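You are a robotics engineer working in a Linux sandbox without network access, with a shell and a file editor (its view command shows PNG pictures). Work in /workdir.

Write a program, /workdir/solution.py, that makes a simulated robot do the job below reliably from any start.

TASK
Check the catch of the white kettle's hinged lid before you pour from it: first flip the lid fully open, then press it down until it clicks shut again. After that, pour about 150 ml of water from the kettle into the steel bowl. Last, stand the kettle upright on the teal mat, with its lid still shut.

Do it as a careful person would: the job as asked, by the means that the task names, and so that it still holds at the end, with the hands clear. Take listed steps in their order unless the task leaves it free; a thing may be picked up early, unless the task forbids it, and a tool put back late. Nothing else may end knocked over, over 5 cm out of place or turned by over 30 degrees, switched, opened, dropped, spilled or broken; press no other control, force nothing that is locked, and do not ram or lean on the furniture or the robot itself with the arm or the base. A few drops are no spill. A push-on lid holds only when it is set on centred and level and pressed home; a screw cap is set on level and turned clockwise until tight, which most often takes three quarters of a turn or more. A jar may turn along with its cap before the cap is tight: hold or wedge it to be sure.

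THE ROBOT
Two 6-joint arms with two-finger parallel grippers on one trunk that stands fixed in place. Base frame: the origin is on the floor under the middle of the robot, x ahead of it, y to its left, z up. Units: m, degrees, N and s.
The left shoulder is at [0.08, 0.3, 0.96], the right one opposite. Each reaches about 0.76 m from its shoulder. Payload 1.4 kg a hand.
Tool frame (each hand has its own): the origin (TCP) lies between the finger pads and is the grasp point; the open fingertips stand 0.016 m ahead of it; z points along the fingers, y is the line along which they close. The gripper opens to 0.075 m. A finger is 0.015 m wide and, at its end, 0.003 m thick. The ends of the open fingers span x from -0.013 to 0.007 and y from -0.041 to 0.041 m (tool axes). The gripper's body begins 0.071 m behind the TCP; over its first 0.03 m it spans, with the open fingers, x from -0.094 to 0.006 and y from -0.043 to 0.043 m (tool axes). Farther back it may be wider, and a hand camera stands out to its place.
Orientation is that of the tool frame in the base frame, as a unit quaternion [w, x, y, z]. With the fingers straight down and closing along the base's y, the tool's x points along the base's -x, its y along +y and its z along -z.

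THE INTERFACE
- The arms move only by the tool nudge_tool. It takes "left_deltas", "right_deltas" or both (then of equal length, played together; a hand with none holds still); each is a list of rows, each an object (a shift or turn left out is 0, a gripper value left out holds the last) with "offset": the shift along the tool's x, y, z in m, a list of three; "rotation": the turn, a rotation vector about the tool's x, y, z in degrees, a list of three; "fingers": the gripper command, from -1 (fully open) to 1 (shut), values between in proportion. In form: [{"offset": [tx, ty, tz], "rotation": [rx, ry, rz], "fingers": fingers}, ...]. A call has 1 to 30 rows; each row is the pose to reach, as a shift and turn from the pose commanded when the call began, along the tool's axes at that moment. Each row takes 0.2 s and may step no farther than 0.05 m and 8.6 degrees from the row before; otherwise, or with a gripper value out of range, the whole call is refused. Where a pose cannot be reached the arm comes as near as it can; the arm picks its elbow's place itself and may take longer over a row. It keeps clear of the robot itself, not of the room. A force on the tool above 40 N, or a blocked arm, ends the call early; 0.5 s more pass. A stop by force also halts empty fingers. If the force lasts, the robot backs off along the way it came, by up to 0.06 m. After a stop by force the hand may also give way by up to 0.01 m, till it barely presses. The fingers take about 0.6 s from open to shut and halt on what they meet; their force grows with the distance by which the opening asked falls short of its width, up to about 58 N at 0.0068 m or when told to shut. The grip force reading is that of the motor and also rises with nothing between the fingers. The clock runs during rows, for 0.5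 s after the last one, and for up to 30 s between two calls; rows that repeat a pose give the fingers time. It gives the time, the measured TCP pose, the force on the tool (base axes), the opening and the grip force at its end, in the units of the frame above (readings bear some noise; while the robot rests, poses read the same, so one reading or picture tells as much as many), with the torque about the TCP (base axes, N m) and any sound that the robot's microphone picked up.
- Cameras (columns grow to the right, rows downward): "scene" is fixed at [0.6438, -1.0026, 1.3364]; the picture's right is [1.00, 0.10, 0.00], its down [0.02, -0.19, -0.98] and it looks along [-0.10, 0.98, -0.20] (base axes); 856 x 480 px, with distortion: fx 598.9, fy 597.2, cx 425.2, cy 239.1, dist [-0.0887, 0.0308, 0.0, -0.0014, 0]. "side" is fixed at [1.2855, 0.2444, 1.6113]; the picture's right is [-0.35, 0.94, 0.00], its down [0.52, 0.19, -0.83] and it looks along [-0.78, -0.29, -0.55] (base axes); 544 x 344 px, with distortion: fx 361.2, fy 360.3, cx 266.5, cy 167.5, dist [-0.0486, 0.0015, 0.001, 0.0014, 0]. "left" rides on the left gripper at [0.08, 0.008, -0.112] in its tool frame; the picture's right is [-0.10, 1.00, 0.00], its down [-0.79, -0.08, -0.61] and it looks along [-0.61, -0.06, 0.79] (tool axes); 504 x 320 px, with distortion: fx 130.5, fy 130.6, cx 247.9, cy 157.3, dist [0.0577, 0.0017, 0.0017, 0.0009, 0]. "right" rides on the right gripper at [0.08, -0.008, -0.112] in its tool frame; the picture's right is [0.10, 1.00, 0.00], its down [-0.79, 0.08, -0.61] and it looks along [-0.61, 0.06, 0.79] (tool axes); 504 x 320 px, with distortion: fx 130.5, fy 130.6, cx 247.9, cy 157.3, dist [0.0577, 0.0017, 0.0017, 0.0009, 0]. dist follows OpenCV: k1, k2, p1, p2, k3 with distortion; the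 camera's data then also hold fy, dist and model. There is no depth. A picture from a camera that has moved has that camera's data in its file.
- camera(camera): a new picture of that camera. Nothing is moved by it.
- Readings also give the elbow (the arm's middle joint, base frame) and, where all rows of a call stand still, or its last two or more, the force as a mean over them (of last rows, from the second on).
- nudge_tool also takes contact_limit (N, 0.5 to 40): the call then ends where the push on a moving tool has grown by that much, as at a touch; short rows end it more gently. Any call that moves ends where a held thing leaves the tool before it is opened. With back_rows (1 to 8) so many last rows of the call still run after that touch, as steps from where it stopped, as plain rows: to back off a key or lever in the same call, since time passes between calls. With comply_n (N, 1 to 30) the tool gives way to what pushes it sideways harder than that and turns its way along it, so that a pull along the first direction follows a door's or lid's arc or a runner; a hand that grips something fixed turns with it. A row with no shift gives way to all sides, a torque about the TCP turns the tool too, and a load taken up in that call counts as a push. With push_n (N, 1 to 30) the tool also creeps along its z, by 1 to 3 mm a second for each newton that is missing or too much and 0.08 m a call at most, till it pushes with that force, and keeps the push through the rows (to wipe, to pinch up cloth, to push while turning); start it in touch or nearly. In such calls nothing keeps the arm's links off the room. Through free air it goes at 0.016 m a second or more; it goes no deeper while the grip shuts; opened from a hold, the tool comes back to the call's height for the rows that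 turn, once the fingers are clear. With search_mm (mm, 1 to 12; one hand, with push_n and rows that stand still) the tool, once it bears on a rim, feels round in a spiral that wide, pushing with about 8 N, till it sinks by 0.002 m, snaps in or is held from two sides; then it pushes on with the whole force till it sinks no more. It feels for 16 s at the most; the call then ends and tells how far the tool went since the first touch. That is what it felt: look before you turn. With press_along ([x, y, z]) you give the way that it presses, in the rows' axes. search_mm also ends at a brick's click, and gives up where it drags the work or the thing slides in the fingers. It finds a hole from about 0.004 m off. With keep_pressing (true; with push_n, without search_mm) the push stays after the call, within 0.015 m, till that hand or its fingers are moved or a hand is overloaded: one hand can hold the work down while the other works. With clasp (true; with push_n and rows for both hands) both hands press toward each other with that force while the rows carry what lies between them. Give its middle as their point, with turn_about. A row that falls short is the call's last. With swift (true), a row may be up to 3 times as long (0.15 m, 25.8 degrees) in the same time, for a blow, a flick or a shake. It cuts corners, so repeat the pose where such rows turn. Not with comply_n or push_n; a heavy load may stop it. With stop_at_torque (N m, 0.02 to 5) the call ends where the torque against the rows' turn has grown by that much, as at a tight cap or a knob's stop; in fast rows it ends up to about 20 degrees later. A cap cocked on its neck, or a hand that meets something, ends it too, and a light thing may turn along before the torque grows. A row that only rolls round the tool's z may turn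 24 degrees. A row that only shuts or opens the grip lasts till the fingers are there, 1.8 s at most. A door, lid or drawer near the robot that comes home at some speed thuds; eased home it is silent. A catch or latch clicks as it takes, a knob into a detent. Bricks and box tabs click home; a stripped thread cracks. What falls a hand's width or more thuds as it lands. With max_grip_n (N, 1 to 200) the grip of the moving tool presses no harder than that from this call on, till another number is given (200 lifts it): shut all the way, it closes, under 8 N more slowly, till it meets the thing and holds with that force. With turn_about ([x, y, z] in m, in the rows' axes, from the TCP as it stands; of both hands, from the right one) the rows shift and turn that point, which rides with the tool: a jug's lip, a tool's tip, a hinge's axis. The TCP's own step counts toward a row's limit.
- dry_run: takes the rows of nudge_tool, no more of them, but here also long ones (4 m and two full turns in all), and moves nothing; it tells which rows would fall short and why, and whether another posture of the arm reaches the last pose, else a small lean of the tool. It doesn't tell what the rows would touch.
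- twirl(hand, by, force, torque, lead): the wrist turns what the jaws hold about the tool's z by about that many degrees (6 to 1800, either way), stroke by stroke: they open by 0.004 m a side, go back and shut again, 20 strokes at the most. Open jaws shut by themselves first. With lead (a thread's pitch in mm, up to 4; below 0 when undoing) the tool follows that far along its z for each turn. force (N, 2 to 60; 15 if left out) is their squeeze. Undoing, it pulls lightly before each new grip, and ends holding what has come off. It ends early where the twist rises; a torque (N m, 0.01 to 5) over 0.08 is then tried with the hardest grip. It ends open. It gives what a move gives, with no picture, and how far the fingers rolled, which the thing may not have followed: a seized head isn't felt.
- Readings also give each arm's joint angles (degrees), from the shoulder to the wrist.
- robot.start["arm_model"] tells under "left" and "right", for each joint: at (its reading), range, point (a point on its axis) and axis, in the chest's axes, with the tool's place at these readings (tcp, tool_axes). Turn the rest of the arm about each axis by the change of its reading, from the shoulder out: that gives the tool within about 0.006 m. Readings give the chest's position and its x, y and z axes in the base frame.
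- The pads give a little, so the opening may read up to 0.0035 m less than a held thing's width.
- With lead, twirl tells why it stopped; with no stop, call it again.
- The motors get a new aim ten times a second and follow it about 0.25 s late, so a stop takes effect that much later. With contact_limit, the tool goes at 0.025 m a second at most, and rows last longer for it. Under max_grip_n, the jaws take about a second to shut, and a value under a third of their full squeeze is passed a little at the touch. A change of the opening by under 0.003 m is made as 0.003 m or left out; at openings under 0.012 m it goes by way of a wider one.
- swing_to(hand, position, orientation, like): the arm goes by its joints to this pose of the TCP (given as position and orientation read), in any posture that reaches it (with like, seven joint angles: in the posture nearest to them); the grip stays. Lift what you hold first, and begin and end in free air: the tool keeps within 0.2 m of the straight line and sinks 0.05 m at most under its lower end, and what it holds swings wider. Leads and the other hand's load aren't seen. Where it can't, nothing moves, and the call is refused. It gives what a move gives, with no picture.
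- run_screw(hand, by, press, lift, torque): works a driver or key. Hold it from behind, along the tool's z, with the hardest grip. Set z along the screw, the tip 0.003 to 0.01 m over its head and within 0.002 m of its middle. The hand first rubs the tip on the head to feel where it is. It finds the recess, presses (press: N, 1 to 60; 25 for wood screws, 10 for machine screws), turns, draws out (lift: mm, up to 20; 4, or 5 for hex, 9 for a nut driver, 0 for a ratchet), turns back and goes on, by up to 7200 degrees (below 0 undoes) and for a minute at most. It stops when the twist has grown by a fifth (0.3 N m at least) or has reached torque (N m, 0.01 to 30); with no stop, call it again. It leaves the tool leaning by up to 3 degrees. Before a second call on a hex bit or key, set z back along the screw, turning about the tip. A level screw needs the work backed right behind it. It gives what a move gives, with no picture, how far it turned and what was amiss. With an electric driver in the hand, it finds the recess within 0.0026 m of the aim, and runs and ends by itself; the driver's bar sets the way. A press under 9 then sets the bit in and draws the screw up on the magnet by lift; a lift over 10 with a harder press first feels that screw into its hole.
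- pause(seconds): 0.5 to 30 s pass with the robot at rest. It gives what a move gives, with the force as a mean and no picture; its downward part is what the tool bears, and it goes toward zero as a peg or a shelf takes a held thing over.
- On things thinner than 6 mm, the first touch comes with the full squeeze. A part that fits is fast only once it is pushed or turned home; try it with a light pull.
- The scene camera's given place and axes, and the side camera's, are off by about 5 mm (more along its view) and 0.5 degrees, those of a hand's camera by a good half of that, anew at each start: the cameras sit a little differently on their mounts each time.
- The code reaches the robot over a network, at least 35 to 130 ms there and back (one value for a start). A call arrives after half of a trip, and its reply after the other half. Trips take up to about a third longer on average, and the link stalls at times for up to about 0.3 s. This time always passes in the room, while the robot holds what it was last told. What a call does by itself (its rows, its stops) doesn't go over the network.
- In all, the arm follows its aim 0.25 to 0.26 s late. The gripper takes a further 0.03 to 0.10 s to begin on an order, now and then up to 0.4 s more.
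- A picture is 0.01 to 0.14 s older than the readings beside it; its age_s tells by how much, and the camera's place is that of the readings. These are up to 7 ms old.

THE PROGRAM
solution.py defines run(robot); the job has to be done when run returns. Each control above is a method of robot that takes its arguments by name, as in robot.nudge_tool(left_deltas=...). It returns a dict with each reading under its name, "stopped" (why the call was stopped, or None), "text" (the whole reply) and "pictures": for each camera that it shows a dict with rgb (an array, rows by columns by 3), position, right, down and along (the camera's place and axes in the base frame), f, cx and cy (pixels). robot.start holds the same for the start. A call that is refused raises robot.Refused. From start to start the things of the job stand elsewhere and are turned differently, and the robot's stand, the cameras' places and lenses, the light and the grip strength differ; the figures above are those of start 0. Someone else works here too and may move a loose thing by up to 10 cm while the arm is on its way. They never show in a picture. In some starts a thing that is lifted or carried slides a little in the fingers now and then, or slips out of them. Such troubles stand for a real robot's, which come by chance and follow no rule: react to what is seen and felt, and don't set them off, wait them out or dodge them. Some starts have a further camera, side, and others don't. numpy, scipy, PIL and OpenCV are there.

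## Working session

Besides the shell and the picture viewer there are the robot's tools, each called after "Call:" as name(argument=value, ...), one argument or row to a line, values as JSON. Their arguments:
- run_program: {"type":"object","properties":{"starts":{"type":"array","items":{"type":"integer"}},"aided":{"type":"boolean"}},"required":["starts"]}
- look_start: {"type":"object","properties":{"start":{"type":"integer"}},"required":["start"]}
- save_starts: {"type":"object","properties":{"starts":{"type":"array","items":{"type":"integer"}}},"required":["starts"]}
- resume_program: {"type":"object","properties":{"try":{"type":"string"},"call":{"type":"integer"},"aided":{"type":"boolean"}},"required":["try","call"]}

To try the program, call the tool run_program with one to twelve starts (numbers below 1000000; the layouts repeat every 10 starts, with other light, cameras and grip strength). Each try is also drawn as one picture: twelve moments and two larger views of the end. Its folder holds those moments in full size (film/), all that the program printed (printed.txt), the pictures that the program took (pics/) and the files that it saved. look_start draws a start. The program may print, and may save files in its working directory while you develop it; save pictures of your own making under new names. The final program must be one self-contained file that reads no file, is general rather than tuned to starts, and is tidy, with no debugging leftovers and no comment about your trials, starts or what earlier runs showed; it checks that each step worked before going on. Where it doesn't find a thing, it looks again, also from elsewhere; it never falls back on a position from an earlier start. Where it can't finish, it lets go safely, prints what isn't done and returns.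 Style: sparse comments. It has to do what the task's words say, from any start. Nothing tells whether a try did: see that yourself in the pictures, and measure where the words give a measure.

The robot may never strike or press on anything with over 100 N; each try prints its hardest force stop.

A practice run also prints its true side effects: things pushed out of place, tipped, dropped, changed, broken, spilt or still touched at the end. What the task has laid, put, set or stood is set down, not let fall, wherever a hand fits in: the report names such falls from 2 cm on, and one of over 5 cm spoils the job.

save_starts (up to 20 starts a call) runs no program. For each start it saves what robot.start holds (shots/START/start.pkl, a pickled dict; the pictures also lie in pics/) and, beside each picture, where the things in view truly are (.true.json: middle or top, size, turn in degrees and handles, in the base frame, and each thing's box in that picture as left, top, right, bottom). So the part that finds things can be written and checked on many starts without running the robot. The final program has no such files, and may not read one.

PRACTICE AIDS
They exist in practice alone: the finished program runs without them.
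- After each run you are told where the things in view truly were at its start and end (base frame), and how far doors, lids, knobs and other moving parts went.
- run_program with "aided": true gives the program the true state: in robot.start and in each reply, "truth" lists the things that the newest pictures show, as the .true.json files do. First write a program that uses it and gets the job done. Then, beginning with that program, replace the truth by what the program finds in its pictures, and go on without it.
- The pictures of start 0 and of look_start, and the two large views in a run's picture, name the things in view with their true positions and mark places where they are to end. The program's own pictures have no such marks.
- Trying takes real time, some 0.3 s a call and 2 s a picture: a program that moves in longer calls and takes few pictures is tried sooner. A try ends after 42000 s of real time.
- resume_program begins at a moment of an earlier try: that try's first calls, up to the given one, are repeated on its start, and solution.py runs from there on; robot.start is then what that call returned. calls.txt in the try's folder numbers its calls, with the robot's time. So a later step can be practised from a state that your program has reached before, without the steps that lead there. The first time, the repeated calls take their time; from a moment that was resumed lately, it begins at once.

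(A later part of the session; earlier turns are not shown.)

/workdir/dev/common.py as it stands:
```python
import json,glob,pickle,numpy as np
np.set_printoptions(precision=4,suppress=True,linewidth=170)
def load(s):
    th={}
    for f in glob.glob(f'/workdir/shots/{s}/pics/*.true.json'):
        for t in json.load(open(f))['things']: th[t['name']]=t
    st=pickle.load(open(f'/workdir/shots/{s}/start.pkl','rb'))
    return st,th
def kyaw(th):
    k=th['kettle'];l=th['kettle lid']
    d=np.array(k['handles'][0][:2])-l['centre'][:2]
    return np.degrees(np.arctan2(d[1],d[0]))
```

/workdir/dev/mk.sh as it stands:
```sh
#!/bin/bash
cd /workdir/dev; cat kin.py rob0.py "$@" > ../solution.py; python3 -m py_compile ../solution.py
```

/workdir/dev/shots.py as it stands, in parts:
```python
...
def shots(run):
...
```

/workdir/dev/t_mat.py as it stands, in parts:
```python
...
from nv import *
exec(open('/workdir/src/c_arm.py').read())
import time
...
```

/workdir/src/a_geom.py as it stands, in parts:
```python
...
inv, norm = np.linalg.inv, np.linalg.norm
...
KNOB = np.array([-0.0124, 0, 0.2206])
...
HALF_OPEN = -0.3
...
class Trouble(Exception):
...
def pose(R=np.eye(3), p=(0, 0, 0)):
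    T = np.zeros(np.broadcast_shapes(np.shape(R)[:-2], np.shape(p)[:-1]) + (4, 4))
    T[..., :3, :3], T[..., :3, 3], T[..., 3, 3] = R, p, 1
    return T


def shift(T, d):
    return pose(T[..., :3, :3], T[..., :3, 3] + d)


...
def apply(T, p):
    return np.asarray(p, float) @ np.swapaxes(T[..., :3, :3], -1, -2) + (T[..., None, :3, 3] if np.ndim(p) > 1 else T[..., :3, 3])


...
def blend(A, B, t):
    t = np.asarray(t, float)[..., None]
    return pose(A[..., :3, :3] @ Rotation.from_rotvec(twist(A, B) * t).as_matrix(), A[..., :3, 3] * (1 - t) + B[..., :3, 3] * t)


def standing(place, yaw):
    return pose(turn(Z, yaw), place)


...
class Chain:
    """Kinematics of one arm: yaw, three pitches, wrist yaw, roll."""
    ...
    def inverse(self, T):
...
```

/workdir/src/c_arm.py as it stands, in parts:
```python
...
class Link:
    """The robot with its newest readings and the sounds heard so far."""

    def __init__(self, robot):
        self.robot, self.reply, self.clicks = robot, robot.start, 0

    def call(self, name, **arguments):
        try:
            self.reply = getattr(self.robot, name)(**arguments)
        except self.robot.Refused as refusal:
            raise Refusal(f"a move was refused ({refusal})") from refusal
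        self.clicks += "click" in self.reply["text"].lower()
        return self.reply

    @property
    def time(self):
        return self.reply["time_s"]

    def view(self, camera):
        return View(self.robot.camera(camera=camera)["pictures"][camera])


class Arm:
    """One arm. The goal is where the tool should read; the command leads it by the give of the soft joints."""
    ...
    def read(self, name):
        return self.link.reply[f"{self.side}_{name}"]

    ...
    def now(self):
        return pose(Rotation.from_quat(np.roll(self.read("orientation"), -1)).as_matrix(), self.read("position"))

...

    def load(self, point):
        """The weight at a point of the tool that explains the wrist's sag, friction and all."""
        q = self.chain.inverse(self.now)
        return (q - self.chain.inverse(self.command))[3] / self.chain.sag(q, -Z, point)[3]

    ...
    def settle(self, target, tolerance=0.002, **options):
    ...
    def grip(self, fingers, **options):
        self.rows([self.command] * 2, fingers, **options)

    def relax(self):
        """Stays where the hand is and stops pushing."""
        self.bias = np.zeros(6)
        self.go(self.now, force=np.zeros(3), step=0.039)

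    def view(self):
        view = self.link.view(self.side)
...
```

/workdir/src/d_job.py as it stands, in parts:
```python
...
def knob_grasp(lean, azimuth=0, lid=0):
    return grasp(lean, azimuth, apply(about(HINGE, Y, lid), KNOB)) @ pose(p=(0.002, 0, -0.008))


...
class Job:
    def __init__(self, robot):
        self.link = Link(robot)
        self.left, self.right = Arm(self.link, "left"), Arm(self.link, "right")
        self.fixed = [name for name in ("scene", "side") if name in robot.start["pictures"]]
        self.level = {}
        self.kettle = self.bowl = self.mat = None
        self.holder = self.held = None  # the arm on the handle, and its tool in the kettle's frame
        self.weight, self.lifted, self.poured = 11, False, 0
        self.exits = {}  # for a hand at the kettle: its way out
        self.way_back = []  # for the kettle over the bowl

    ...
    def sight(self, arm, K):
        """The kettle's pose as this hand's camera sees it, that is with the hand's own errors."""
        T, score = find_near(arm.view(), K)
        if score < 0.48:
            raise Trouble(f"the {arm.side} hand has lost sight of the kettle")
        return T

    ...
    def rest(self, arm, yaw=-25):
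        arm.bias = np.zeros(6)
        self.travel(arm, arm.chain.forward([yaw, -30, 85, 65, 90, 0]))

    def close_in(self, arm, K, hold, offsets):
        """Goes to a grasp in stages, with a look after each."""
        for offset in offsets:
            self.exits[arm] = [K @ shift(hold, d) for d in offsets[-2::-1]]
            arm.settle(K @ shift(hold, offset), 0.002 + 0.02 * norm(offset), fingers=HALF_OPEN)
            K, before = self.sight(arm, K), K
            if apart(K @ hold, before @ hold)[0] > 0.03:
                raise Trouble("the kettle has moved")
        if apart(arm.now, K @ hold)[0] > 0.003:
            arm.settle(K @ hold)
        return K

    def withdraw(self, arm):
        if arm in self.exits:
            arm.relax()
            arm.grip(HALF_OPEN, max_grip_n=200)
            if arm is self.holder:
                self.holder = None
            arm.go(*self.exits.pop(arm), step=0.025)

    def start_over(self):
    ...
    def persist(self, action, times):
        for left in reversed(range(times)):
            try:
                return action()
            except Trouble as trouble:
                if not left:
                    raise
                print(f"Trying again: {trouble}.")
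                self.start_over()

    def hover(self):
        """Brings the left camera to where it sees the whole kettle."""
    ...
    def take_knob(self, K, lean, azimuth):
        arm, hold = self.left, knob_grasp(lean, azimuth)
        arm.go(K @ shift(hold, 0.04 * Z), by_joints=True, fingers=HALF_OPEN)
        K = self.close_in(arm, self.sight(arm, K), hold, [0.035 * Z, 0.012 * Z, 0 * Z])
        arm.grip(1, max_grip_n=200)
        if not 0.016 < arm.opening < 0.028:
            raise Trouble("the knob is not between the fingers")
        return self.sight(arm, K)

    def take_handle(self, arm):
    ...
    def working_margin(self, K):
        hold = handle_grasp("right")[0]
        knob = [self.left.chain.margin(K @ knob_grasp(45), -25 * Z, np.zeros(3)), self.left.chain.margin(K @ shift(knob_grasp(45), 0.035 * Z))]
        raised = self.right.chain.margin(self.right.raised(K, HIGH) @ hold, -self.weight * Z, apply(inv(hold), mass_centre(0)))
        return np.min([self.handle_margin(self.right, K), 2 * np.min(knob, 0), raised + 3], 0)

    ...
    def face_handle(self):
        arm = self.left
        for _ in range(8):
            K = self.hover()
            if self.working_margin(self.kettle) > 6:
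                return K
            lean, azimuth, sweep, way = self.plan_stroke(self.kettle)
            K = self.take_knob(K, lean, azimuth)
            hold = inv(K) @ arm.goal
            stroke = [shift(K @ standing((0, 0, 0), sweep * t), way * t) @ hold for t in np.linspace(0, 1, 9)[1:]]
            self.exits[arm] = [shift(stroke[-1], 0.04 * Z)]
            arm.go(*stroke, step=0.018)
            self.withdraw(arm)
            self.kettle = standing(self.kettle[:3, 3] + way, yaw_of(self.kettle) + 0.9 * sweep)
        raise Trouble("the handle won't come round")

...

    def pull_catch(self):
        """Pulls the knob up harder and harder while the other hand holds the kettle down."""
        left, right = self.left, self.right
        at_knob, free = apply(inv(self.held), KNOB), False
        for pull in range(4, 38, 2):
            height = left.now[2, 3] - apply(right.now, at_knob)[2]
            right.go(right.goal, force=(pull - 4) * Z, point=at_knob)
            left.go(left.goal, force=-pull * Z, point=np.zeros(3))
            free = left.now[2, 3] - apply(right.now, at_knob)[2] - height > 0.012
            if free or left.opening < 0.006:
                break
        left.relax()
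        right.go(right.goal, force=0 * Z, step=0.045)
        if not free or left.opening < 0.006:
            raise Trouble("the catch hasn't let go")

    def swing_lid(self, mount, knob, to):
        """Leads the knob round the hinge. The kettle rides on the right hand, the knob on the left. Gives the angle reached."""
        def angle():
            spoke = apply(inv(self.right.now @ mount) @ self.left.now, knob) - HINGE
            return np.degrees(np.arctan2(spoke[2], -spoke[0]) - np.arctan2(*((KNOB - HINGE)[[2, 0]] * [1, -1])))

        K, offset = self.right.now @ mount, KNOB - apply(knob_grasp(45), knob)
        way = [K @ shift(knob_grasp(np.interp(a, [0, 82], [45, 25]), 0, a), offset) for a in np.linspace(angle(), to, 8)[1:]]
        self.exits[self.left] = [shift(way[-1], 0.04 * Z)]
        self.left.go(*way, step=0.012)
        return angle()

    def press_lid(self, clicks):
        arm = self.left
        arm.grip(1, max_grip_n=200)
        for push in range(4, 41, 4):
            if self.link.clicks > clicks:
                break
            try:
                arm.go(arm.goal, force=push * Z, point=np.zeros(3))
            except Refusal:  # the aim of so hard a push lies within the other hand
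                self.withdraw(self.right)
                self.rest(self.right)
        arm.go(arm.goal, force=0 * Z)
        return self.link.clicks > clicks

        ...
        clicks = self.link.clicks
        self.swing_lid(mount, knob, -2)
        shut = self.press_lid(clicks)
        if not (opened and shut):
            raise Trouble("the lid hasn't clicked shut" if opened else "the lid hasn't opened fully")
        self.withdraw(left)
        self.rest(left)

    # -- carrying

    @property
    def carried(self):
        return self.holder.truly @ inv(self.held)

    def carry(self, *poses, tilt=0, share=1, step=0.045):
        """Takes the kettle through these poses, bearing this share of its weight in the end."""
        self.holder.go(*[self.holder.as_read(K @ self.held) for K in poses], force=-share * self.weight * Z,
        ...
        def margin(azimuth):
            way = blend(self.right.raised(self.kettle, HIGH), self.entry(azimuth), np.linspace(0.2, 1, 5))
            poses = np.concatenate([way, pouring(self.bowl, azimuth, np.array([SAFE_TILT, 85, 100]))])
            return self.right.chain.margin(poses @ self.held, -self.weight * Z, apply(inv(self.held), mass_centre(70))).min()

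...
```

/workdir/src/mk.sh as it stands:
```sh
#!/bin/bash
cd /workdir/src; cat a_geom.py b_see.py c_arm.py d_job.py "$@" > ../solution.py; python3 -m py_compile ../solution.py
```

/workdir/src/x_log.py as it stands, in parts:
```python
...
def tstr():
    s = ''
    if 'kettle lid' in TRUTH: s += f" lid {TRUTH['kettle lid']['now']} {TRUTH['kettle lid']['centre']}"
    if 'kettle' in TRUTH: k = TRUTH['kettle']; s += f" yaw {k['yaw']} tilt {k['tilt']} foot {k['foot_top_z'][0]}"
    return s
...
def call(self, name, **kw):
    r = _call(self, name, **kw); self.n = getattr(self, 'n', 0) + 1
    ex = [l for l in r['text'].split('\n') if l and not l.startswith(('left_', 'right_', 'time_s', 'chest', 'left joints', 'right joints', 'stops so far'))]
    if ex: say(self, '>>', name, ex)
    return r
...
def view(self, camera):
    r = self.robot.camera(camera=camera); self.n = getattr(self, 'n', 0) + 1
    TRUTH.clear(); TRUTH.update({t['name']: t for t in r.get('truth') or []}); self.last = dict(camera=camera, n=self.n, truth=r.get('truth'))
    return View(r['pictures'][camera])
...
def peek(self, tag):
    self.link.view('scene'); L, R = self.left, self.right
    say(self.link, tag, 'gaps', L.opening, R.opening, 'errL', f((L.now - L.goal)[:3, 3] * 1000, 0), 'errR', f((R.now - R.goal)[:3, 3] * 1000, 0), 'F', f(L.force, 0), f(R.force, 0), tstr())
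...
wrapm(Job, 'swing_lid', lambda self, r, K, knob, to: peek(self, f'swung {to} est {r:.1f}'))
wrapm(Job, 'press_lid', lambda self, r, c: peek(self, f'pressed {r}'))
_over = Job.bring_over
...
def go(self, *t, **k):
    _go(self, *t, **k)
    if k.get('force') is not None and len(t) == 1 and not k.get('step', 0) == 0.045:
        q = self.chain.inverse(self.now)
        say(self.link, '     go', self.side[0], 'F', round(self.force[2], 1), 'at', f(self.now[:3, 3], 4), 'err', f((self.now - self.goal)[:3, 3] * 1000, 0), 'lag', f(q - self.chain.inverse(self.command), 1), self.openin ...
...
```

```bash
cd /workdir; for d in runs/026_* runs/027_*; do f=$d/log.txt; [ -f $f ] || f=$d/printed.txt; echo "== $d"; grep -B3 -m1 'popped' $f | grep -E 'go l' | cut -c18-90; grep -E 'go l F -' $f | tail -2 | cut -c18-90; grep -E 'swung|pressed' $f | cut -c18-175; done 2>&1 | head -150
```

```text
== runs/026_start100
]      go l F -16.0 at [0.4175 0.0959 1.1605] err [-12.   3.  36.] lag [ 
]      go l F 0.0 at [0.4168 0.0988 1.1583] err [-1.  3. -2.] lag [-0.2 -
]      go l F -14.0 at [0.4290 0.0922 1.1269] err [-0. -1.  2.] lag [-0.1
]      go l F -16.0 at [0.4175 0.0959 1.1605] err [-12.   3.  36.] lag [ 
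5] swung 95 est 85.1 gaps 0.0232 0.0214 errL [ 5. -6.  6.] errR [ 5. -3. -2.] F [0. 0. 0.] [0. 0. 0.]  lid 82.0 [0.384, 0.118, 1.157] yaw 150.0 tilt 1 foot 0.
7] swung -2 est 4.5 gaps 0.0232 0.0214 errL [ 0. -2.  8.] errR [ 6. -4. -1.] F [0. 0. 0.] [0. 0. 0.]  lid 2.7 [0.43, 0.09, 1.101] yaw 150.0 tilt 0 foot 0.9
3] pressed True gaps 0.0227 0.0214 errL [ 1. -2.  5.] errR [ 6. -4. -1.] F [0. 0. 0.] [0. 0. 0.]  lid -0.0 [0.43, 0.09, 1.099] yaw 150.0 tilt 0 foot 0.9
== runs/026_start101
]      go l F -18.0 at [0.4493 0.1649 1.1549] err [-6.  3. 30.] lag [ 0.1
0]      go l F 0.0 at [0.4420 0.1666 1.1607] err [-7.  2.  6.] lag [ 0.1 
7]      go l F -5.0 at [0.5197 0.0217 1.0060] err [  1.  -0. -12.] lag [ 
8]      go l F -3.5 at [0.5229 0.0207 0.9936] err [ 5. -1.  1.] lag [ 0.2
8] swung 95 est 83.2 gaps 0.023 0.0207 errL [ 8. -2.  6.] errR [ 4. -0. -2.] F [0. 0. 0.] [0. 0. 0.]  lid 82.0 [0.4, 0.187, 1.157] yaw 154.0 tilt 1 foot 0.898
0] swung -2 est 3.2 gaps 0.023 0.0207 errL [ 2. -2.  6.] errR [ 5. -1. -1.] F [0. 0. 0.] [0. 0. 0.]  lid 3.7 [0.448, 0.161, 1.102] yaw 153.0 tilt 0 foot 0.9
7] pressed True gaps 0.0228 0.0207 errL [ 3. -2.  1.] errR [ 6. -1. -1.] F [0. 0. 0.] [0. 0. 0.]  lid -0.0 [0.448, 0.161, 1.099] yaw 153.0 tilt 0 foot 0.9
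== runs/026_start103
]      go l F -20.0 at [0.4501 0.1612 1.1547] err [-6.  1. 31.] lag [-0.1
]      go l F 0.0 at [0.4460 0.1599 1.1596] err [-4. -1.  5.] lag [ 0.4 -
9]      go l F -9.2 at [ 0.6339 -0.0293  1.0106] err [ -2.  -1. -11.] lag
4]      go l F -6.5 at [ 0.6362 -0.0309  1.0026] err [ 0. -2.  6.] lag [ 
] swung 95 est 83.3 gaps 0.0232 0.0209 errL [ 8. -1.  5.] errR [11.  0. -1.] F [0. 0. 0.] [0. 0. 0.]  lid 82.0 [0.407, 0.174, 1.157] yaw 159.0 tilt 2 foot 0.8
] swung -2 est 3.7 gaps 0.0232 0.0209 errL [ 2. -1.  6.] errR [12. -0.  0.] F [0. 0. 0.] [0. 0. 0.]  lid 3.4 [0.457, 0.154, 1.103] yaw 158.0 tilt 1 foot 0.899
] pressed True gaps 0.0227 0.0209 errL [ 5. -1.  1.] errR [13. -0.  1.] F [0. 0. 0.] [0. 0. 0.]  lid 0.0 [0.459, 0.152, 1.099] yaw 158.0 tilt 0 foot 0.9
== runs/026_start104
]      go l F -16.0 at [0.4424 0.0557 1.1494] err [-10.   5.  32.] lag [ 
]      go l F 0.0 at [0.4395 0.0561 1.1481] err [-3.  0. -1.] lag [ 0.2 -
]      go l F -14.0 at [0.4527 0.0502 1.1209] err [ 0. -1.  3.] lag [ 0.2
]      go l F -16.0 at [0.4424 0.0557 1.1494] err [-10.   5.  32.] lag [ 
] swung 95 est 84.9 gaps 0.0235 0.0212 errL [ 8. -3.  0.] errR [ 2. -0. -0.] F [0. 0. 0.] [0. 0. 0.]  lid 82.0 [0.393, 0.071, 1.157] yaw 154.0 tilt 1 foot 0.8
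] swung -2 est 3.4 gaps 0.0235 0.0212 errL [ 2. -2.  6.] errR [ 4. -1.  1.] F [0. 0. 0.] [0. 0. 0.]  lid 2.9 [0.442, 0.045, 1.102] yaw 153.0 tilt 0 foot 0.9
] pressed True gaps 0.023 0.0212 errL [ 3. -3.  2.] errR [ 4. -1.  1.] F [0. 0. 0.] [0. 0. 0.]  lid -0.0 [0.442, 0.045, 1.099] yaw 153.0 tilt 0 foot 0.9
== runs/026_start105
]      go l F -20.0 at [0.4381 0.0948 1.1831] err [-5. 11. 48.] lag [-0.7
]      go l F 0.0 at [0.4354 0.0981 1.1776] err [-3.  3. -6.] lag [-0.0 -
0]      go l F -9.1 at [ 0.6103 -0.0856  1.0296] err [ 7. -1.  7.] lag [-
5]      go l F -6.4 at [ 0.6108 -0.0886  1.0189] err [ 7. -4. 21.] lag [0
] swung 95 est 83.1 gaps 0.0231 0.021 errL [ 8. -4. 11.] errR [ 8. -1. -0.] F [0. 0. 0.] [0. 0. 0.]  lid 82.0 [0.408, 0.133, 1.157] yaw 130.0 tilt 1 foot 0.89
] swung -2 est 3.0 gaps 0.0231 0.021 errL [ 1. -3.  6.] errR [ 9. -2.  1.] F [0. 0. 0.] [0. 0. 0.]  lid 3.5 [0.441, 0.092, 1.102] yaw 129.0 tilt 0 foot 0.9
] pressed True gaps 0.0227 0.021 errL [ 3. -4.  1.] errR [ 9. -2.  1.] F [0. 0. 0.] [0. 0. 0.]  lid 0.0 [0.441, 0.092, 1.099] yaw 129.0 tilt 0 foot 0.9
== runs/026_start106
]      go l F -12.0 at [0.4833 0.2005 1.1503] err [-9.  2. 24.] lag [ 0.1
]      go l F 0.0 at [0.4810 0.2002 1.1499] err [-2. -0. -0.] lag [ 0.1 -
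5]      go l F -9.9 at [0.6657 0.0580 1.0194] err [-1.  3. -1.] lag [-0.1
0]      go l F -6.9 at [0.6675 0.0565 1.0054] err [ 0.  1. 10.] lag [-0.1
] swung 95 est 84.2 gaps 0.0232 0.0208 errL [ 9. -5.  9.] errR [ 1. -1. -0.] F [0. 0. 0.] [0. 0. 0.]  lid 82.0 [0.434, 0.207, 1.157] yaw 172.0 tilt 1 foot 0.8
] swung -2 est 3.3 gaps 0.0232 0.0208 errL [-1. -1.  6.] errR [ 1. -1.  1.] F [0. 0. 0.] [0. 0. 0.]  lid 2.7 [0.486, 0.198, 1.101] yaw 171.0 tilt 0 foot 0.9
] pressed True gaps 0.0226 0.0208 errL [-0. -1.  3.] errR [ 2. -1.  1.] F [0. 0. 0.] [0. 0. 0.]  lid 0.1 [0.486, 0.198, 1.099] yaw 171.0 tilt 0 foot 0.9
== runs/026_start107
]      go l F -14.0 at [0.4268 0.1779 1.1504] err [-8.  0. 30.] lag [ 0.0
]      go l F 0.0 at [0.4256 0.1799 1.1480] err [-1.  2. -2.] lag [-0.0 -
7]      go l F -11.1 at [0.6054 0.0376 1.0321] err [ 1. -2.  7.] lag [ 0.
2]      go l F -7.8 at [0.5986 0.0384 1.0013] err [-5. -1.  2.] lag [ 0.2
] swung 95 est 84.5 gaps 0.023 0.0221 errL [ 7. -3.  5.] errR [ 2. -3. -4.] F [0. 0. 0.] [0. 0. 0.]  lid 82.0 [0.376, 0.198, 1.157] yaw 160.0 tilt 1 foot 0.89
] swung -2 est 3.7 gaps 0.0232 0.0221 errL [ 1. -2.  6.] errR [ 4. -4. -3.] F [0. 0. 0.] [0. 0. 0.]  lid 2.8 [0.427, 0.178, 1.102] yaw 159.0 tilt 0 foot 0.9
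] pressed True gaps 0.0227 0.0221 errL [ 3. -2.  2.] errR [ 4. -4. -3.] F [0. 0. 0.] [0. 0. 0.]  lid -0.0 [0.427, 0.178, 1.099] yaw 159.0 tilt 0 foot 0.9
== runs/026_start108
]      go l F -12.0 at [0.4354 0.2505 1.1359] err [-6.  0. 17.] lag [ 0.2
]      go l F 0.0 at [0.4325 0.2517 1.1385] err [-3.  1.  3.] lag [-0.1 -
0]      go l F -10.4 at [0.6647 0.0951 1.0368] err [-2. -0. 10.] lag [ 0.
5]      go l F -7.3 at [0.6630 0.0963 1.0064] err [-4.  1.  5.] lag [-0.1
] swung 95 est 84.9 gaps 0.0232 0.0217 errL [9. 3. 3.] errR [-3.  1. -2.] F [0. 0. 0.] [0. 0. 0.]  lid 82.0 [0.379, 0.243, 1.157] yaw -172.0 tilt 1 foot 0.899
] swung -2 est 3.1 gaps 0.0232 0.0214 errL [ 1. -1.  6.] errR [-2.  2. -1.] F [0. 0. 0.] [0. 0. 0.]  lid 2.6 [0.433, 0.249, 1.101] yaw -172.0 tilt 0 foot 0.9
] pressed True gaps 0.0226 0.0214 errL [ 2. -1.  3.] errR [-2.  2. -1.] F [0. 0. 0.] [0. 0. 0.]  lid -0.0 [0.433, 0.249, 1.099] yaw -172.0 tilt 0 foot 0.9
== runs/026_start109
]      go l F -16.0 at [0.4723 0.1827 1.1650] err [-7.  0. 32.] lag [ 0.2
]      go l F 0.0 at [0.4709 0.1830 1.1619] err [-1.  0. -3.] lag [ 0.0 -
8]      go l F -10.3 at [0.6011 0.1033 1.0477] err [-1.  2.  9.] lag [-0.
3]      go l F -7.2 at [0.6019 0.1028 1.0312] err [ 0.  2. 17.] lag [-0.2
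] swung 95 est 83.2 gaps 0.0232 0.0213 errL [ 8. -5. 16.] errR [ 7. -4. -2.] F [0. 0. 0.] [0. 0. 0.]  lid 82.0 [0.428, 0.197, 1.157] yaw 166.0 tilt 1 foot 0.8
] swung -2 est 3.7 gaps 0.023 0.0213 errL [ 1. -1.  7.] errR [ 8. -4. -1.] F [0. 0. 0.] [0. 0. 0.]  lid 2.8 [0.479, 0.183, 1.102] yaw 166.0 tilt 0 foot 0.9
] pressed True gaps 0.0227 0.0213 errL [ 2. -1.  3.] errR [ 8. -4. -1.] F [0. 0. 0.] [0. 0. 0.]  lid -0.0 [0.479, 0.183, 1.099] yaw 166.0 tilt 0 foot 0.9
== runs/027_start100
4]      go l F -16.0 at [0.4204 0.0809 1.1595] err [-12.   2.  36.] lag [
5]      go l F 0.0 at [0.4174 0.0807 1.1578] err [-3. -0. -2.] lag [ 0.2 
8]      go l F -11.0 at [ 0.6430 -0.0290  1.0192] err [-1.  0.  1.] lag [
3]      go l F -7.7 at [ 0.6456 -0.0301  1.0049] err [ 2. -1.  6.] lag [-
3] swung 95 est 84.7 gaps 0.0231 0.0213 errL [ 6. -7.  4.] errR [ 3. -2. -2.] F [0. 0. 0.] [0. 0. 0.]  lid 82.0 [0.379, 0.094, 1.157] yaw 165.0 tilt 1 foot 0.
5] swung -2 est 3.0 gaps 0.0231 0.0213 errL [ 2. -2.  6.] errR [ 4. -2. -2.] F [0. 0. 0.] [0. 0. 0.]  lid 2.9 [0.43, 0.078, 1.102] yaw 164.0 tilt 0 foot 0.9
1] pressed True gaps 0.0227 0.0211 errL [ 2. -3.  3.] errR [ 4. -2. -2.] F [0. 0. 0.] [0. 0. 0.]  lid -0.0 [0.43, 0.078, 1.099] yaw 164.0 tilt 0 foot 0.9
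== runs/027_start101
3]      go l F -20.0 at [0.4414 0.1681 1.1694] err [-12.   7.  45.] lag [
4]      go l F 0.0 at [0.4384 0.1709 1.1640] err [-3.  3. -5.] lag [-0.2 
7]      go l F -11.0 at [ 0.5990 -0.0082  1.0311] err [5. 1. 6.] lag [-0.
2]      go l F -7.7 at [ 0.5944 -0.0079  1.0173] err [ 0.  1. 12.] lag [-
2] swung 95 est 83.5 gaps 0.023 0.0207 errL [ 7. -2.  6.] errR [ 2.  1. -2.] F [0. 0. 0.] [0. 0. 0.]  lid 82.0 [0.402, 0.194, 1.157] yaw 146.0 tilt 1 foot 0.8
4] swung -2 est 3.5 gaps 0.023 0.0207 errL [ 1. -2.  6.] errR [ 4.  1. -1.] F [0. 0. 0.] [0. 0. 0.]  lid 3.2 [0.446, 0.162, 1.102] yaw 145.0 tilt 0 foot 0.9
1] pressed True gaps 0.0228 0.0207 errL [ 2. -4.  2.] errR [ 4.  1. -1.] F [0. 0. 0.] [0. 0. 0.]  lid -0.0 [0.446, 0.161, 1.099] yaw 145.0 tilt 0 foot 0.9
== runs/027_start110
]      go l F -12.0 at [0.4447 0.0985 1.1500] err [-8.  7. 25.] lag [-0.1
]      go l F 0.0 at [0.4441 0.0998 1.1476] err [-1.  1. -2.] lag [ 0.0  
1]      go l F -11.0 at [ 0.6453 -0.0250  1.0123] err [ 0.  0. -4.] lag [
6]      go l F -7.7 at [ 0.6472 -0.0254  1.0043] err [ 2. -0.  8.] lag [-
2] swung 95 est 85.2 gaps 0.0232 0.0206 errL [ 6. -6.  8.] errR [-0.  3.  1.] F [0. 0. 0.] [0. 0. 0.]  lid 82.0 [0.399, 0.123, 1.157] yaw 153.0 tilt 1 foot 0.
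4] swung -2 est 4.3 gaps 0.0232 0.0206 errL [-1. -0.  7.] errR [1. 2. 2.] F [0. 0. 0.] [0. 0. 0.]  lid 2.6 [0.447, 0.098, 1.101] yaw 153.0 tilt 0 foot 0.9
0] pressed True gaps 0.0226 0.0206 errL [1. 0. 3.] errR [1. 2. 2.] F [0. 0. 0.] [0. 0. 0.]  lid -0.0 [0.447, 0.098, 1.099] yaw 153.0 tilt 0 foot 0.9
== runs/027_start111
4]      go l F -20.0 at [0.4667 0.1829 1.1481] err [-5.  3. 22.] lag [-0.
5]      go l F 0.0 at [0.4611 0.1828 1.1577] err [-6. -0. 10.] lag [ 0.1 
5]      go l F -11.0 at [ 0.5950 -0.0170  1.0300] err [ 3.  2. 17.] lag [
0]      go l F -7.7 at [ 0.5949 -0.0180  1.0051] err [ 3.  1. 12.] lag [-
4] swung 95 est 84.5 gaps 0.0231 0.0206 errL [ 9. -1.  8.] errR [ 3.  1. -1.] F [0. 0. 0.] [0. 0. 0.]  lid 82.0 [0.41, 0.192, 1.156] yaw 167.0 tilt 1 foot 0.8
6] swung -2 est 3.8 gaps 0.0231 0.0206 errL [0. 0. 7.] errR [ 4.  0. -0.] F [0. 0. 0.] [0. 0. 0.]  lid 2.6 [0.461, 0.179, 1.101] yaw 167.0 tilt 0 foot 0.9
3] pressed True gaps 0.0226 0.0206 errL [1. 0. 4.] errR [ 4.  0. -0.] F [0. 0. 0.] [0. 0. 0.]  lid -0.0 [0.461, 0.179, 1.099] yaw 167.0 tilt 0 foot 0.9
== runs/027_start113
]      go l F -16.0 at [0.4449 0.1561 1.1594] err [-12.   6.  34.] lag [-
]      go l F 0.0 at [0.4426 0.1566 1.1575] err [-2.  1. -2.] lag [ 0.1  
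7]      go l F -11.0 at [ 0.6473 -0.0292  1.0227] err [1. 2. 9.] lag [-0.
2]      go l F -7.7 at [ 0.6462 -0.0303  1.0049] err [ 0.  0. 11.] lag [-
] swung 95 est 84.8 gaps 0.0231 0.0211 errL [ 9. -3.  4.] errR [ 2.  0. -1.] F [0. 0. 0.] [0. 0. 0.]  lid 82.0 [0.399, 0.164, 1.157] yaw 167.0 tilt 1 foot 0.8
] swung -2 est 3.5 gaps 0.0231 0.0211 errL [-0. -0.  6.] errR [ 3.  0. -0.] F [0. 0. 0.] [0. 0. 0.]  lid 2.8 [0.45, 0.151, 1.101] yaw 167.0 tilt 0 foot 0.9
] pressed True gaps 0.0226 0.0211 errL [ 1. -1.  3.] errR [ 3.  0. -0.] F [0. 0. 0.] [0. 0. 0.]  lid -0.0 [0.45, 0.151, 1.099] yaw 167.0 tilt 0 foot 0.9
== runs/027_start114
3]      go l F -20.0 at [0.4286 0.0910 1.1620] err [-6.  7. 44.] lag [-0.
4]      go l F 0.0 at [0.4276 0.0952 1.1584] err [-1.  4. -4.] lag [-0.1 
1]      go l F -18.0 at [0.4365 0.0835 1.1238] err [ 2. -0.  6.] lag [-0.
3]      go l F -20.0 at [0.4286 0.0910 1.1620] err [-6.  7. 44.] lag [-0.
2] swung 95 est 81.8 gaps 0.0232 0.021 errL [ 4. -4.  3.] errR [ 3. -1. -2.] F [0. 0. 0.] [0. 0. 0.]  lid 82.0 [0.396, 0.123, 1.157] yaw 132.0 tilt 1 foot 0.8
4] swung -2 est 3.2 gaps 0.0232 0.021 errL [ 1. -3.  7.] errR [ 3. -2. -1.] F [0. 0. 0.] [0. 0. 0.]  lid 3.4 [0.431, 0.082, 1.102] yaw 131.0 tilt 0 foot 0.9
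6] pressed True gaps 0.0227 0.049 errL [ 2. -4.  2.] errR [ 1. -2. -0.] F [0. 0. 0.] [0. 0. 0.]  lid -0.0 [0.431, 0.081, 1.099] yaw 131.0 tilt 0 foot 0.9
== runs/027_start115
]      go l F -20.0 at [0.4318 0.0961 1.1843] err [-6.  9. 50.] lag [-0.5
]      go l F 0.0 at [0.4283 0.1006 1.1768] err [-4.  4. -7.] lag [-0.3  
5]      go l F -11.0 at [ 0.6114 -0.0838  1.0303] err [ 4.  1. -1.] lag [
0]      go l F -7.7 at [ 0.6111 -0.0857  1.0136] err [ 3. -1.  3.] lag [ 
] swung 95 est 81.0 gaps 0.0232 0.0209 errL [ 9. -3. 12.] errR [ 7. -2. -2.] F [0. 0. 0.] [0. 0. 0.]  lid 82.0 [0.404, 0.128, 1.157] yaw 136.0 tilt 1 foot 0.8
] swung -2 est 4.4 gaps 0.0232 0.0209 errL [ 2. -3.  8.] errR [ 8. -2. -0.] F [0. 0. 0.] [0. 0. 0.]  lid 5.7 [0.442, 0.089, 1.104] yaw 135.0 tilt 0 foot 0.9
] pressed True gaps 0.0226 0.0488 errL [ 4. -6.  1.] errR [-0.  2.  1.] F [0. 0. 0.] [0. 0. 0.]  lid 0.0 [0.442, 0.089, 1.099] yaw 135.0 tilt 0 foot 0.9
== runs/027_start116
]      go l F -12.0 at [0.4921 0.2137 1.1385] err [-4.  3. 15.] lag [-0.1
]      go l F 0.0 at [0.4870 0.2135 1.1445] err [-5. -0.  6.] lag [ 0.2 -
1]      go l F -11.0 at [0.6665 0.0448 1.0262] err [1. 1. 9.] lag [-0.1  
6]      go l F -7.7 at [0.6660 0.0441 1.0059] err [0. 1. 8.] lag [-0.1  3
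] swung 95 est 83.1 gaps 0.0235 0.0211 errL [10. -2.  9.] errR [ 2. -1. -3.] F [0. 0. 0.] [0. 0. 0.]  lid 82.0 [0.435, 0.219, 1.157] yaw 175.0 tilt 1 foot 0.8
] swung -2 est 2.9 gaps 0.0235 0.0211 errL [1. 1. 6.] errR [ 3. -1. -2.] F [0. 0. 0.] [0. 0. 0.]  lid 2.8 [0.488, 0.214, 1.101] yaw 175.0 tilt 0 foot 0.9
] pressed True gaps 0.023 0.0211 errL [2. 1. 3.] errR [ 3. -1. -2.] F [0. 0. 0.] [0. 0. 0.]  lid -0.0 [0.488, 0.214, 1.099] yaw 175.0 tilt 0 foot 0.9
== runs/027_start117
]      go l F -18.0 at [0.4159 0.1751 1.1590] err [-10.   1.  38.] lag [ 
]      go l F 0.0 at [0.4142 0.1761 1.1563] err [-2.  1. -3.] lag [-0.0 -
5]      go l F -11.0 at [0.6090 0.0380 1.0171] err [-0.  1. 13.] lag [-0.
0]      go l F -7.7 at [0.6082 0.0386 0.9974] err [-0.  1. 14.] lag [-0.1
] swung 95 est 82.6 gaps 0.0231 0.0211 errL [ 7. -0.  4.] errR [ 5. -3. -5.] F [0. 0. 0.] [0. 0. 0.]  lid 82.0 [0.374, 0.187, 1.157] yaw 166.0 tilt 2 foot 0.8
] swung -2 est 3.0 gaps 0.0231 0.0211 errL [ 4. -1.  6.] errR [ 8. -4. -3.] F [0. 0. 0.] [0. 0. 0.]  lid 3.0 [0.429, 0.171, 1.102] yaw 165.0 tilt 0 foot 0.9
] pressed True gaps 0.0228 0.0211 errL [ 6. -2.  2.] errR [ 8. -4. -3.] F [0. 0. 0.] [0. 0. 0.]  lid 0.0 [0.43, 0.171, 1.099] yaw 165.0 tilt 0 foot 0.9
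== runs/027_start118
]      go l F -14.0 at [0.4540 0.2569 1.1416] err [-7. -0. 21.] lag [ 0.2
]      go l F 0.0 at [0.4493 0.2571 1.1451] err [-5.  0.  4.] lag [-0.0 -
7]      go l F -11.0 at [0.6578 0.0956 1.0265] err [-0.  2. 15.] lag [-0.
2]      go l F -7.7 at [0.6565 0.0949 1.0054] err [-1.  1. 13.] lag [-0.1
] swung 95 est 86.0 gaps 0.0231 0.0207 errL [8. 2. 1.] errR [-3.  2. -1.] F [0. 0. 0.] [0. 0. 0.]  lid 82.0 [0.396, 0.253, 1.157] yaw -178.0 tilt 1 foot 0.899
```

```bash
cd /workdir; cut -c1-230 runs/027_start100/log.txt | sed -n 1,45p
```

```text
[   0.0     0 #0] == withdraw gaps 0.075 0.075
[   2.4     3 #1] == withdraw gaps 0.075 0.075
[   4.8    12 #4] find bowl [ 0.497 -0.247  0.900] [0.78 0.71] [[0.498, -0.248, 0.962]]
[   4.8    13 #4] find kettle [0.464 0.134 0.900] [0.42 0.69]  lid -0.0 [0.467, 0.134, 1.099] yaw -3.0 tilt 0 foot 0.9
[   4.8    14 #4]    yaw -5
[   4.8    14 #4] == start_over gaps 0.075 0.075
[  12.3    21 #6]   sight l 0.77 K [0.453 0.115 0.899] yaw -8 up [0.03 0.06] tool [-0.052  0.016  0.283]  lid -0.0 [0.467, 0.134, 1.099] yaw -3.0 tilt 0 foot 0.9
[  12.3    24 #8] find kettle [0.463 0.136 0.900] [0.42 0.69]  lid -0.0 [0.467, 0.134, 1.099] yaw -3.0 tilt 0 foot 0.9
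[  12.3    24 #8]    yaw -8
[  12.3    24 #8] stroke 20 -135 -120 [0.000 0.000 0.000] margin -172
[  16.4    29 #10]   sight l 0.82 K [0.461 0.113 0.889] yaw -4 up [0.00 0.07] tool [-0.021 -0.007  0.273]  lid -0.0 [0.467, 0.134, 1.099] yaw -3.0 tilt 0 foot 0.9
[  21.0    37 #16]   sight l 0.61 K [0.459 0.116 0.888] yaw -3 up [0.01 0.07] tool [-0.012 -0.012  0.254]  lid -0.0 [0.467, 0.134, 1.099] yaw -3.0 tilt 0 foot 0.9
[  24.3    43 #20]   sight l 0.63 K [0.461 0.115 0.887] yaw 6 up [-0.00  0.10] tool [-0.018 -0.007  0.235]  lid -0.0 [0.467, 0.134, 1.099] yaw -3.0 tilt 0 foot 0.9
[  33.6    60 #31]   sight l 0.58 K [0.466 0.112 0.885] yaw 12 up [0.00 0.08] tool [ 0.028 -0.070  0.229]  lid -0.0 [0.464, 0.124, 1.099] yaw 12.0 tilt 0 foot 0.9
[  41.8    71 #39] TROUBLE in take_knob the knob is not between the fingers best 0.58  lid -0.0 [0.464, 0.124, 1.099] yaw 12.0 tilt 0 foot 0.9
[  41.8    71 #39] TROUBLE in check_lid the knob is not between the fingers best 0.58  lid -0.0 [0.464, 0.124, 1.099] yaw 12.0 tilt 0 foot 0.9
Trying again: the knob is not between the fingers.
[  42.8    72 #40]      go l F 0.0 at [0.5428 0.0334 1.1024] err [-2.  1.  3.] lag [ 0.0  2.1 -5.1  3.2 -0.0  0.3] 0.0
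[  47.6    77 #45] == withdraw gaps 0.0483 0.075
[  51.4    80 #46] == withdraw gaps 0.0483 0.075
[  52.3    84 #49] find bowl [ 0.497 -0.248  0.900] [0.79 0.71] [[0.498, -0.248, 0.962]]
[  52.3    84 #49] find kettle [0.460 0.124 0.900] [0.45 0.73]  lid -0.0 [0.464, 0.124, 1.099] yaw 12.0 tilt 0 foot 0.9
[  52.3    85 #49]    yaw 10
[  52.3    85 #49] == start_over gaps 0.0483 0.075
[  55.8    89 #51]   sight l 0.72 K [0.448 0.104 0.899] yaw 7 up [0.04 0.06] tool [-0.050  0.033  0.281]  lid -0.0 [0.464, 0.124, 1.099] yaw 12.0 tilt 0 foot 0.9
[  55.8    93 #53] find kettle [0.459 0.123 0.900] [0.44 0.72]  lid -0.0 [0.464, 0.124, 1.099] yaw 12.0 tilt 0 foot 0.9
[  55.8    93 #53]    yaw 7
[  55.8    93 #53] stroke 20 -151 -120 [0.000 0.000 0.000] margin -165
[  60.1   100 #55]   sight l 0.84 K [0.456 0.102 0.889] yaw 10 up [0.01 0.07] tool [-0.016 -0.013  0.275]  lid -0.0 [0.464, 0.124, 1.099] yaw 12.0 tilt 0 foot 0.9
[  64.6   107 #61]   sight l 0.67 K [0.455 0.103 0.888] yaw 11 up [0.02 0.07] tool [-0.018 -0.008  0.260]  lid -0.0 [0.464, 0.124, 1.099] yaw 12.0 tilt 0 foot 0.9
[  67.3   112 #65]   sight l 0.63 K [0.457 0.107 0.888] yaw 13 up [0.00 0.07] tool [-0.020 -0.006  0.235]  lid -0.0 [0.464, 0.124, 1.099] yaw 12.0 tilt 0 foot 0.9
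[  69.7   116 #68]   sight l 0.67 K [0.460 0.111 0.888] yaw 15 up [-0.01  0.06] tool [-0.019 -0.003  0.220]  lid -0.0 [0.464, 0.124, 1.099] yaw 12.0 tilt 0 foot 0.9
[  71.2   121 #70]   sight l 0.64 K [0.463 0.110 0.889] yaw 17 up [-0.04  0.06] tool [-0.016 -0.005  0.221]  lid -0.0 [0.463, 0.123, 1.099] yaw 11.0 tilt 0 foot 0.9
[  71.2   121 #70] == take_knob gaps 0.0227 0.075
[  80.7   143 #73]      go l F 0.0 at [0.4564 0.1353 1.1249] err [-0. -1.  1.] lag [ 0.1 -0.1 -0.1 -0.2 -0.1  0.3] 0.0225
[  83.0   147 #75] == withdraw gaps 0.0484 0.075
[  85.9   151 #77]   sight l 0.77 K [0.449 0.085 0.900] yaw -91 up [0.03 0.07] tool [-0.039 -0.053  0.288]  lid -0.0 [0.464, 0.101, 1.099] yaw -91.0 tilt 0 foot 0.9
[  85.9   155 #79] find kettle [0.463 0.108 0.900] [0.48 0.73]  lid -0.0 [0.464, 0.101, 1.099] yaw -91.0 tilt 0 foot 0.9
[  85.9   155 #79]    yaw -91
[  85.9   155 #79] stroke 25 -59 -115 [-0.020  0.000  0.000] margin -131
[  89.9   159 #81]   sight l 0.74 K [0.457 0.082 0.893] yaw -93 up [0.03 0.09] tool [-0.006 -0.018  0.271]  lid -0.0 [0.464, 0.101, 1.099] yaw -91.0 tilt 0 foot 0.9
[  92.0   164 #84]   sight l 0.66 K [0.455 0.077 0.894] yaw -91 up [0.03 0.11] tool [-0.007 -0.004  0.257]  lid -0.0 [0.464, 0.101, 1.099] yaw -91.0 tilt 0 foot 0.9
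[  93.1   166 #86]   sight l 0.69 K [0.461 0.086 0.892] yaw -88 up [0.01 0.08] tool [-0.008 -0.006  0.235]  lid -0.0 [0.464, 0.101, 1.099] yaw -91.0 tilt 0 foot 0.9
[  95.0   169 #89]   sight l 0.75 K [0.461 0.087 0.891] yaw -89 up [-0.00  0.08] tool [-0.009 -0.007  0.224]  lid -0.0 [0.464, 0.101, 1.099] yaw -91.0 tilt 0 foot 0.9
[  96.5   172 #91]   sight l 0.74 K [0.462 0.089 0.891] yaw -89 up [-0.00  0.08] tool [-0.006 -0.006  0.224]  lid 0.0 [0.464, 0.102, 1.099] yaw -90.0 tilt 0 foot 0.9
```

```bash
cd /workdir; sed -n 1,40p dev/t_job.py; sed -n 20,45p runs/027_start100/calls.txt | cut -c1-200; ls runs/027_start100
```

```text
import sys; sys.path.insert(0,'/workdir/dev')
for f in ('a_geom.py','b_see.py','c_arm.py','d_job.py'): exec(open('/workdir/src/'+f).read())
from common import *
import time
class Fake:
    class Refused(Exception): pass
    def __init__(s,st): s.start=st
    def camera(s,camera): return s.start
for s in range(10):
    st,th=load(s); j=Job(Fake(st)); t0=time.time(); j.survey(); j.find_mat(j.kettle); t1=time.time()
    K=j.kettle
    for i in range(6):
        m=j.working_margin(K)
        if m>6: break
        lean,az,sw,way=j.plan_stroke(K); K=standing(K[:3,3]+way,yaw_of(K)+sw)
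    j.kettle=K; j.held=handle_grasp('right')[0]; az=j.plan_pour()
    c=apply(inv(j.held),mass_centre(70)); ts=np.array([55,66,85,100,106]); mp=j.right.chain.margin(pouring(j.bowl,az,ts)@j.held,-10*Z,c)
    j.right.goal=shift(K,0.05*Z)@j.held; way=j.right.way([j.right.raised(K,HIGH)@j.held, j.entry(az)@j.held]+[pouring(j.bowl,az,t)@j.held for t in (66,100)])
    print(s,i,'final',K[:2,3].round(3),round(yaw_of(K)),round(m,1),'pour',az,mp.round(),'way',j.right.chain.margin(way,-10*Z,c).reshape(-1,20).min(1).round(),'room',j.room(way@inv(j.held),BODY).min().round(3))
    j.weight=9.5
    for a in (j.left,j.right):
        sp,m=j.plan_stand(a); h=handle_grasp(a.side)[0]; K0=standing(K[:3,3],200) if a is j.left else K
        a.goal=shift(K0,0.06*Z)@h; way=a.way([a.raised(K0,.1)@h,a.raised(sp,.1)@h,shift(sp,LOW*Z)@h,sp@h])
        print('     ',a.side,round(yaw_of(sp)),round(m,1),(sp[:3,3]-j.mat).round(3),a.chain.margin(way,-10*Z,c).reshape(-1,20).min(1).round(),j.room(way).min().round(3),j.room(way@inv(h),BODY).min().round(3))
20 24.4 s camera
21 26.0 s swing_to
22 26.8 s swing_to
23 27.7 s swing_to
24 28.5 s swing_to
25 29.4 s swing_to
26 30.3 s swing_to
27 31.1 s swing_to
28 32.0 s swing_to
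29 32.8 s swing_to
30 33.6 s swing_to
31 33.7 s camera
32 35.4 s swing_to
33 36.2 s swing_to
34 37.1 s swing_to
35 38.0 s swing_to
36 38.8 s swing_to
37 39.6 s swing_to
38 40.4 s swing_to
39 41.8 s nudge_tool
40 42.8 s nudge_tool
41 44.2 s nudge_tool
42 45.1 s swing_to
43 45.9 s swing_to
44 46.8 s swing_to
45 47.6 s swing_to
calls.txt
film
film.png
log.txt
pics
printed.txt
shots.pkl
solution.py
```

```bash
cd /workdir; cat > /tmp/t1.py <<'E'
import sys; sys.path.insert(0,'/workdir/dev')
for f in ('a_geom.py','b_see.py','c_arm.py','d_job.py'): exec(open('/workdir/src/'+f).read())
from common import *
import pickle
np.set_printoptions(precision=1,suppress=True)
st,th=load(100)
ch=Chain(st,'left'); print(ch.low,ch.high,ch.crook)
for s in pickle.load(open('runs/027_start100/shots.pkl','rb'))[:10]:
    K=s['K']; T=K@knob_grasp(20,-135)
    print(s['n'],ch.inverse(s['tool']),'want',ch.inverse(T),ch.margin(T).round(1))
E
python3 /tmp/t1.py
```

```text
Traceback (most recent call last):
  File "/tmp/t1.py", line 6, in <module>
    st,th=load(100)
          ~~~~^^^^^
  File "/workdir/dev/common.py", line 7, in load
    st=pickle.load(open(f'/workdir/shots/{s}/start.pkl','rb'))
                   ~~~~^^^^^^^^^^^^^^^^^^^^^^^^^^^^^^^^^^^^^^
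FileNotFoundError: [Errno 2] No such file or directory: '/workdir/shots/100/start.pkl'
```

```bash
cd /workdir; sed -i 's/load(100)/load(0)/' /tmp/t1.py; python3 /tmp/t1.py
```

```text
[-148.  -88.    2.  -88.    2. -118.] [173. 118. 175.  88. 178. 118.] 13.753486786245949
6 [ 22.5 -10.   84.8  45.9  90.1   0.2] want [ 43.3  19.3  64.5  74.4 154.8  68.1] 13.6
10 [ 42.8  24.1  47.3  86.  154.4  67.6] want [ 43.2  22.   63.   78.2 156.   75. ] 9.8
16 [ 42.9  26.8  48.2  86.6 156.3  74.9] want [ 43.   24.1  59.6  82.6 156.1  77.9] 5.4
20 [ 42.9  25.8  54.2  87.4 156.3  78.8] want [ 42.8  40.5  32.4 113.1 155.7 100.7] -25.1
31 [ 42.8  41.8  31.2  86.  155.5 101.3] want [ 42.9  52.9  13.8 132.1 154.7 113.3] -44.1
51 [ 24.1 -11.2  86.6  44.8  90.3   0.3] want [ 45.1  51.1  13.8 131.3 155.2 108.1] -43.3
55 [ 44.6  27.7  41.1  87.1 154.1  68.7] want [ 44.9  52.7  13.8 133.2 154.7 113.7] -45.2
61 [ 44.7  26.5  47.2  86.8 156.   74. ] want [ 44.5  52.9  13.8 133.9 154.2 114.4] -45.9
65 [ 44.7  24.8  55.6  84.  155.9  75.9] want [ 44.3  53.6  13.8 137.  154.  119.1] -49.0
68 [ 44.7  26.   57.2  86.1 156.6  81.6] want [ 44.4  54.5  13.8 140.3 154.  123.8] -52.3
```

```bash
cd /workdir; python3 - <<'E'
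import re
p='src/c_arm.py'; s=open(p).read()
s=s.replace('''self.robot, self.reply, self.clicks = robot, robot.start, 0''','''self.robot, self.reply, self.clicked = robot, robot.start, False''')
s=s.replace('''    """The robot with its newest readings and the sounds heard so far."""''','''    """The robot with its newest readings, and whether a click has been heard."""''')
s=s.replace('''        self.clicks += "click" in self.reply["text"].lower()''','''        self.clicked |= "click" in self.reply["text"].lower()''')
s=s.replace('''    def load(self, point):''','''    def reachable(self, T):
        """This pose, turned from the present one no farther than the joints allow."""
        options = pose(blend(self.goal, T, np.linspace(1, 0, 11))[:, :3, :3], T[:3, 3])
        return options[np.argmax(np.minimum(self.chain.margin(options), 2))]

    def load(self, point):''')
s=s.replace('''        self.bias = np.zeros(6)
        self.go(self.now, force=np.zeros(3), step=0.039)
''','''        self.bias = np.zeros(6)
        with contextlib.suppress(Trouble):
            self.go(self.now, force=np.zeros(3), step=0.039)
''')
open(p,'w').write(s)
p='src/d_job.py'; s=open(p).read()
s=s.replace('''            arm.settle(K @ shift(hold, offset), 0.002 + 0.02 * norm(offset), fingers=HALF_OPEN)''','''            arm.settle(arm.reachable(K @ shift(hold, offset)), 0.002 + 0.02 * norm(offset), fingers=HALF_OPEN)''')
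s=s.replace('''            arm.settle(K @ hold)
''','''            arm.settle(arm.reachable(K @ hold))
''')
s=s.replace('''        arm.go(K @ shift(hold, 0.04 * Z), by_joints=True, fingers=HALF_OPEN)''','''        arm.go(arm.reachable(K @ shift(hold, 0.04 * Z)), by_joints=True, fingers=HALF_OPEN)''')
s=s.replace('''        for left in reversed(range(times)):
            try:
                return action()
            except Trouble as trouble:
                if not left:
                    raise
                print(f"Trying again: {trouble}.")
                self.start_over()
''','''        for attempt in range(times):
            try:
                if attempt:
                    self.start_over()
                return action()
            except Trouble as trouble:
                if attempt == times - 1:
                    raise
                print(f"Trying again: {trouble}.")
''')
s=s.replace('''        for _ in range(8):
            K = self.hover()
            if self.working_margin(self.kettle) > 6:
                return K''','''        for strokes in range(8):
            K = self.hover()
            if self.working_margin(self.kettle) > (4 if strokes else 6):
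                return K''')
s=s.replace('''            stroke = [shift(K @ standing((0, 0, 0), sweep * t), way * t) @ hold for t in np.linspace(0, 1, 9)[1:]]
''','''            t = np.linspace(0, 1, 13)[1:]
            stroke = shift(K @ standing((0, 0, 0), sweep * t), np.outer(t, way)) @ hold
            stroke = stroke[(arm.chain.margin(stroke) > 0) | (t < 0.3)]
''')
a=s.index('    def pull_catch(self):'); b=s.index('    def swing_lid(')
s=s[:a]+'''    def pull_catch(self):
        """Pulls the knob up harder and harder while the other hand holds the kettle down."""
        left, right = self.left, self.right
        at_knob, free = apply(inv(self.held), KNOB), False
        for pull in range(4, 35, 2):
            height = left.now[2, 3] - apply(right.now, at_knob)[2]
            right.go(right.goal, force=min(pull - 4, 21) * Z, point=at_knob)
            left.go(left.goal, force=-pull * Z, point=np.zeros(3))
            free = left.now[2, 3] - apply(right.now, at_knob)[2] - height > 0.012 or left.now[2, 3] - left.goal[2, 3] > 0.02
            if free or left.opening < 0.006:
                break
        left.relax()
        right.go(right.goal, force=0 * Z, step=0.045)
        if not free or left.opening < 0.006:
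            raise Trouble("the catch hasn't let go")

'''+s[b:]
a=s.index('    def press_lid('); b=s.index('    # -- carrying')
s=s[:a]+'''    def flip_lid(self, K):
        mount, knob = inv(self.right.now) @ K, apply(inv(self.left.now) @ K, KNOB)
        self.pull_catch()
        self.left.grip(1, max_grip_n=12)  # lets the knob turn between the pads
        self.opened = any(self.swing_lid(mount, knob, to) > 78 for to in (95, 108)) and self.left.opening > 0.006
        self.link.clicked = False
        self.swing_lid(mount, knob, -2)
        if not self.opened:
            raise Trouble("the lid hasn't opened fully")

    def press_lid(self):
        arm = self.left
        arm.grip(1, max_grip_n=200)
        for push in range(4, 41, 4):
            try:
                arm.go(arm.goal, force=push * Z, point=np.zeros(3))
            except Refusal:  # the aim of so hard a push lies within the other hand
                self.withdraw(self.right)
                self.rest(self.right)
            if self.link.clicked:
                break
        arm.go(arm.goal, force=0 * Z)
        if not self.link.clicked:
            raise Trouble("the lid hasn't clicked shut")

    def check_lid(self):
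        K = self.face_handle()
        self.left.go(K @ shift(knob_grasp(35), (0.03, 0, 0.05)), by_joints=True)
        self.take_handle(self.right)
        K = self.take_knob(self.sight(self.left, K), 45, 0)
        if not self.opened:
            self.flip_lid(K)
        self.press_lid()
        self.withdraw(self.left)
        self.rest(self.left)

'''+s[b:]
s=s.replace('''        self.weight, self.lifted, self.poured = 11, False, 0''','''        self.weight, self.opened, self.lifted, self.poured = 11, False, False, 0''')
open(p,'w').write(s)
p='src/x_log.py'; s=open(p).read()
s=s.replace("lambda self, r, c: peek(self, f'pressed {r}')","lambda self, r: peek(self, 'pressed')")
open(p,'w').write(s)
E
cat > src/x_exp2.py <<'E'
def run(robot):
    link = Link(robot); L = Arm(link, 'left')
    def show(tag):
        link.view('scene'); print(tag, tstr())
    show('start')
    L.grip(HALF_OPEN, max_grip_n=200); show('opened')
    L.go(shift(L.now, 0.04 * Z)); show('up')
    link.call('pause', seconds=2); show('later')
E
cd src; ./mk.sh x_log.py x_exp2.py
```

```text
(no output)
```

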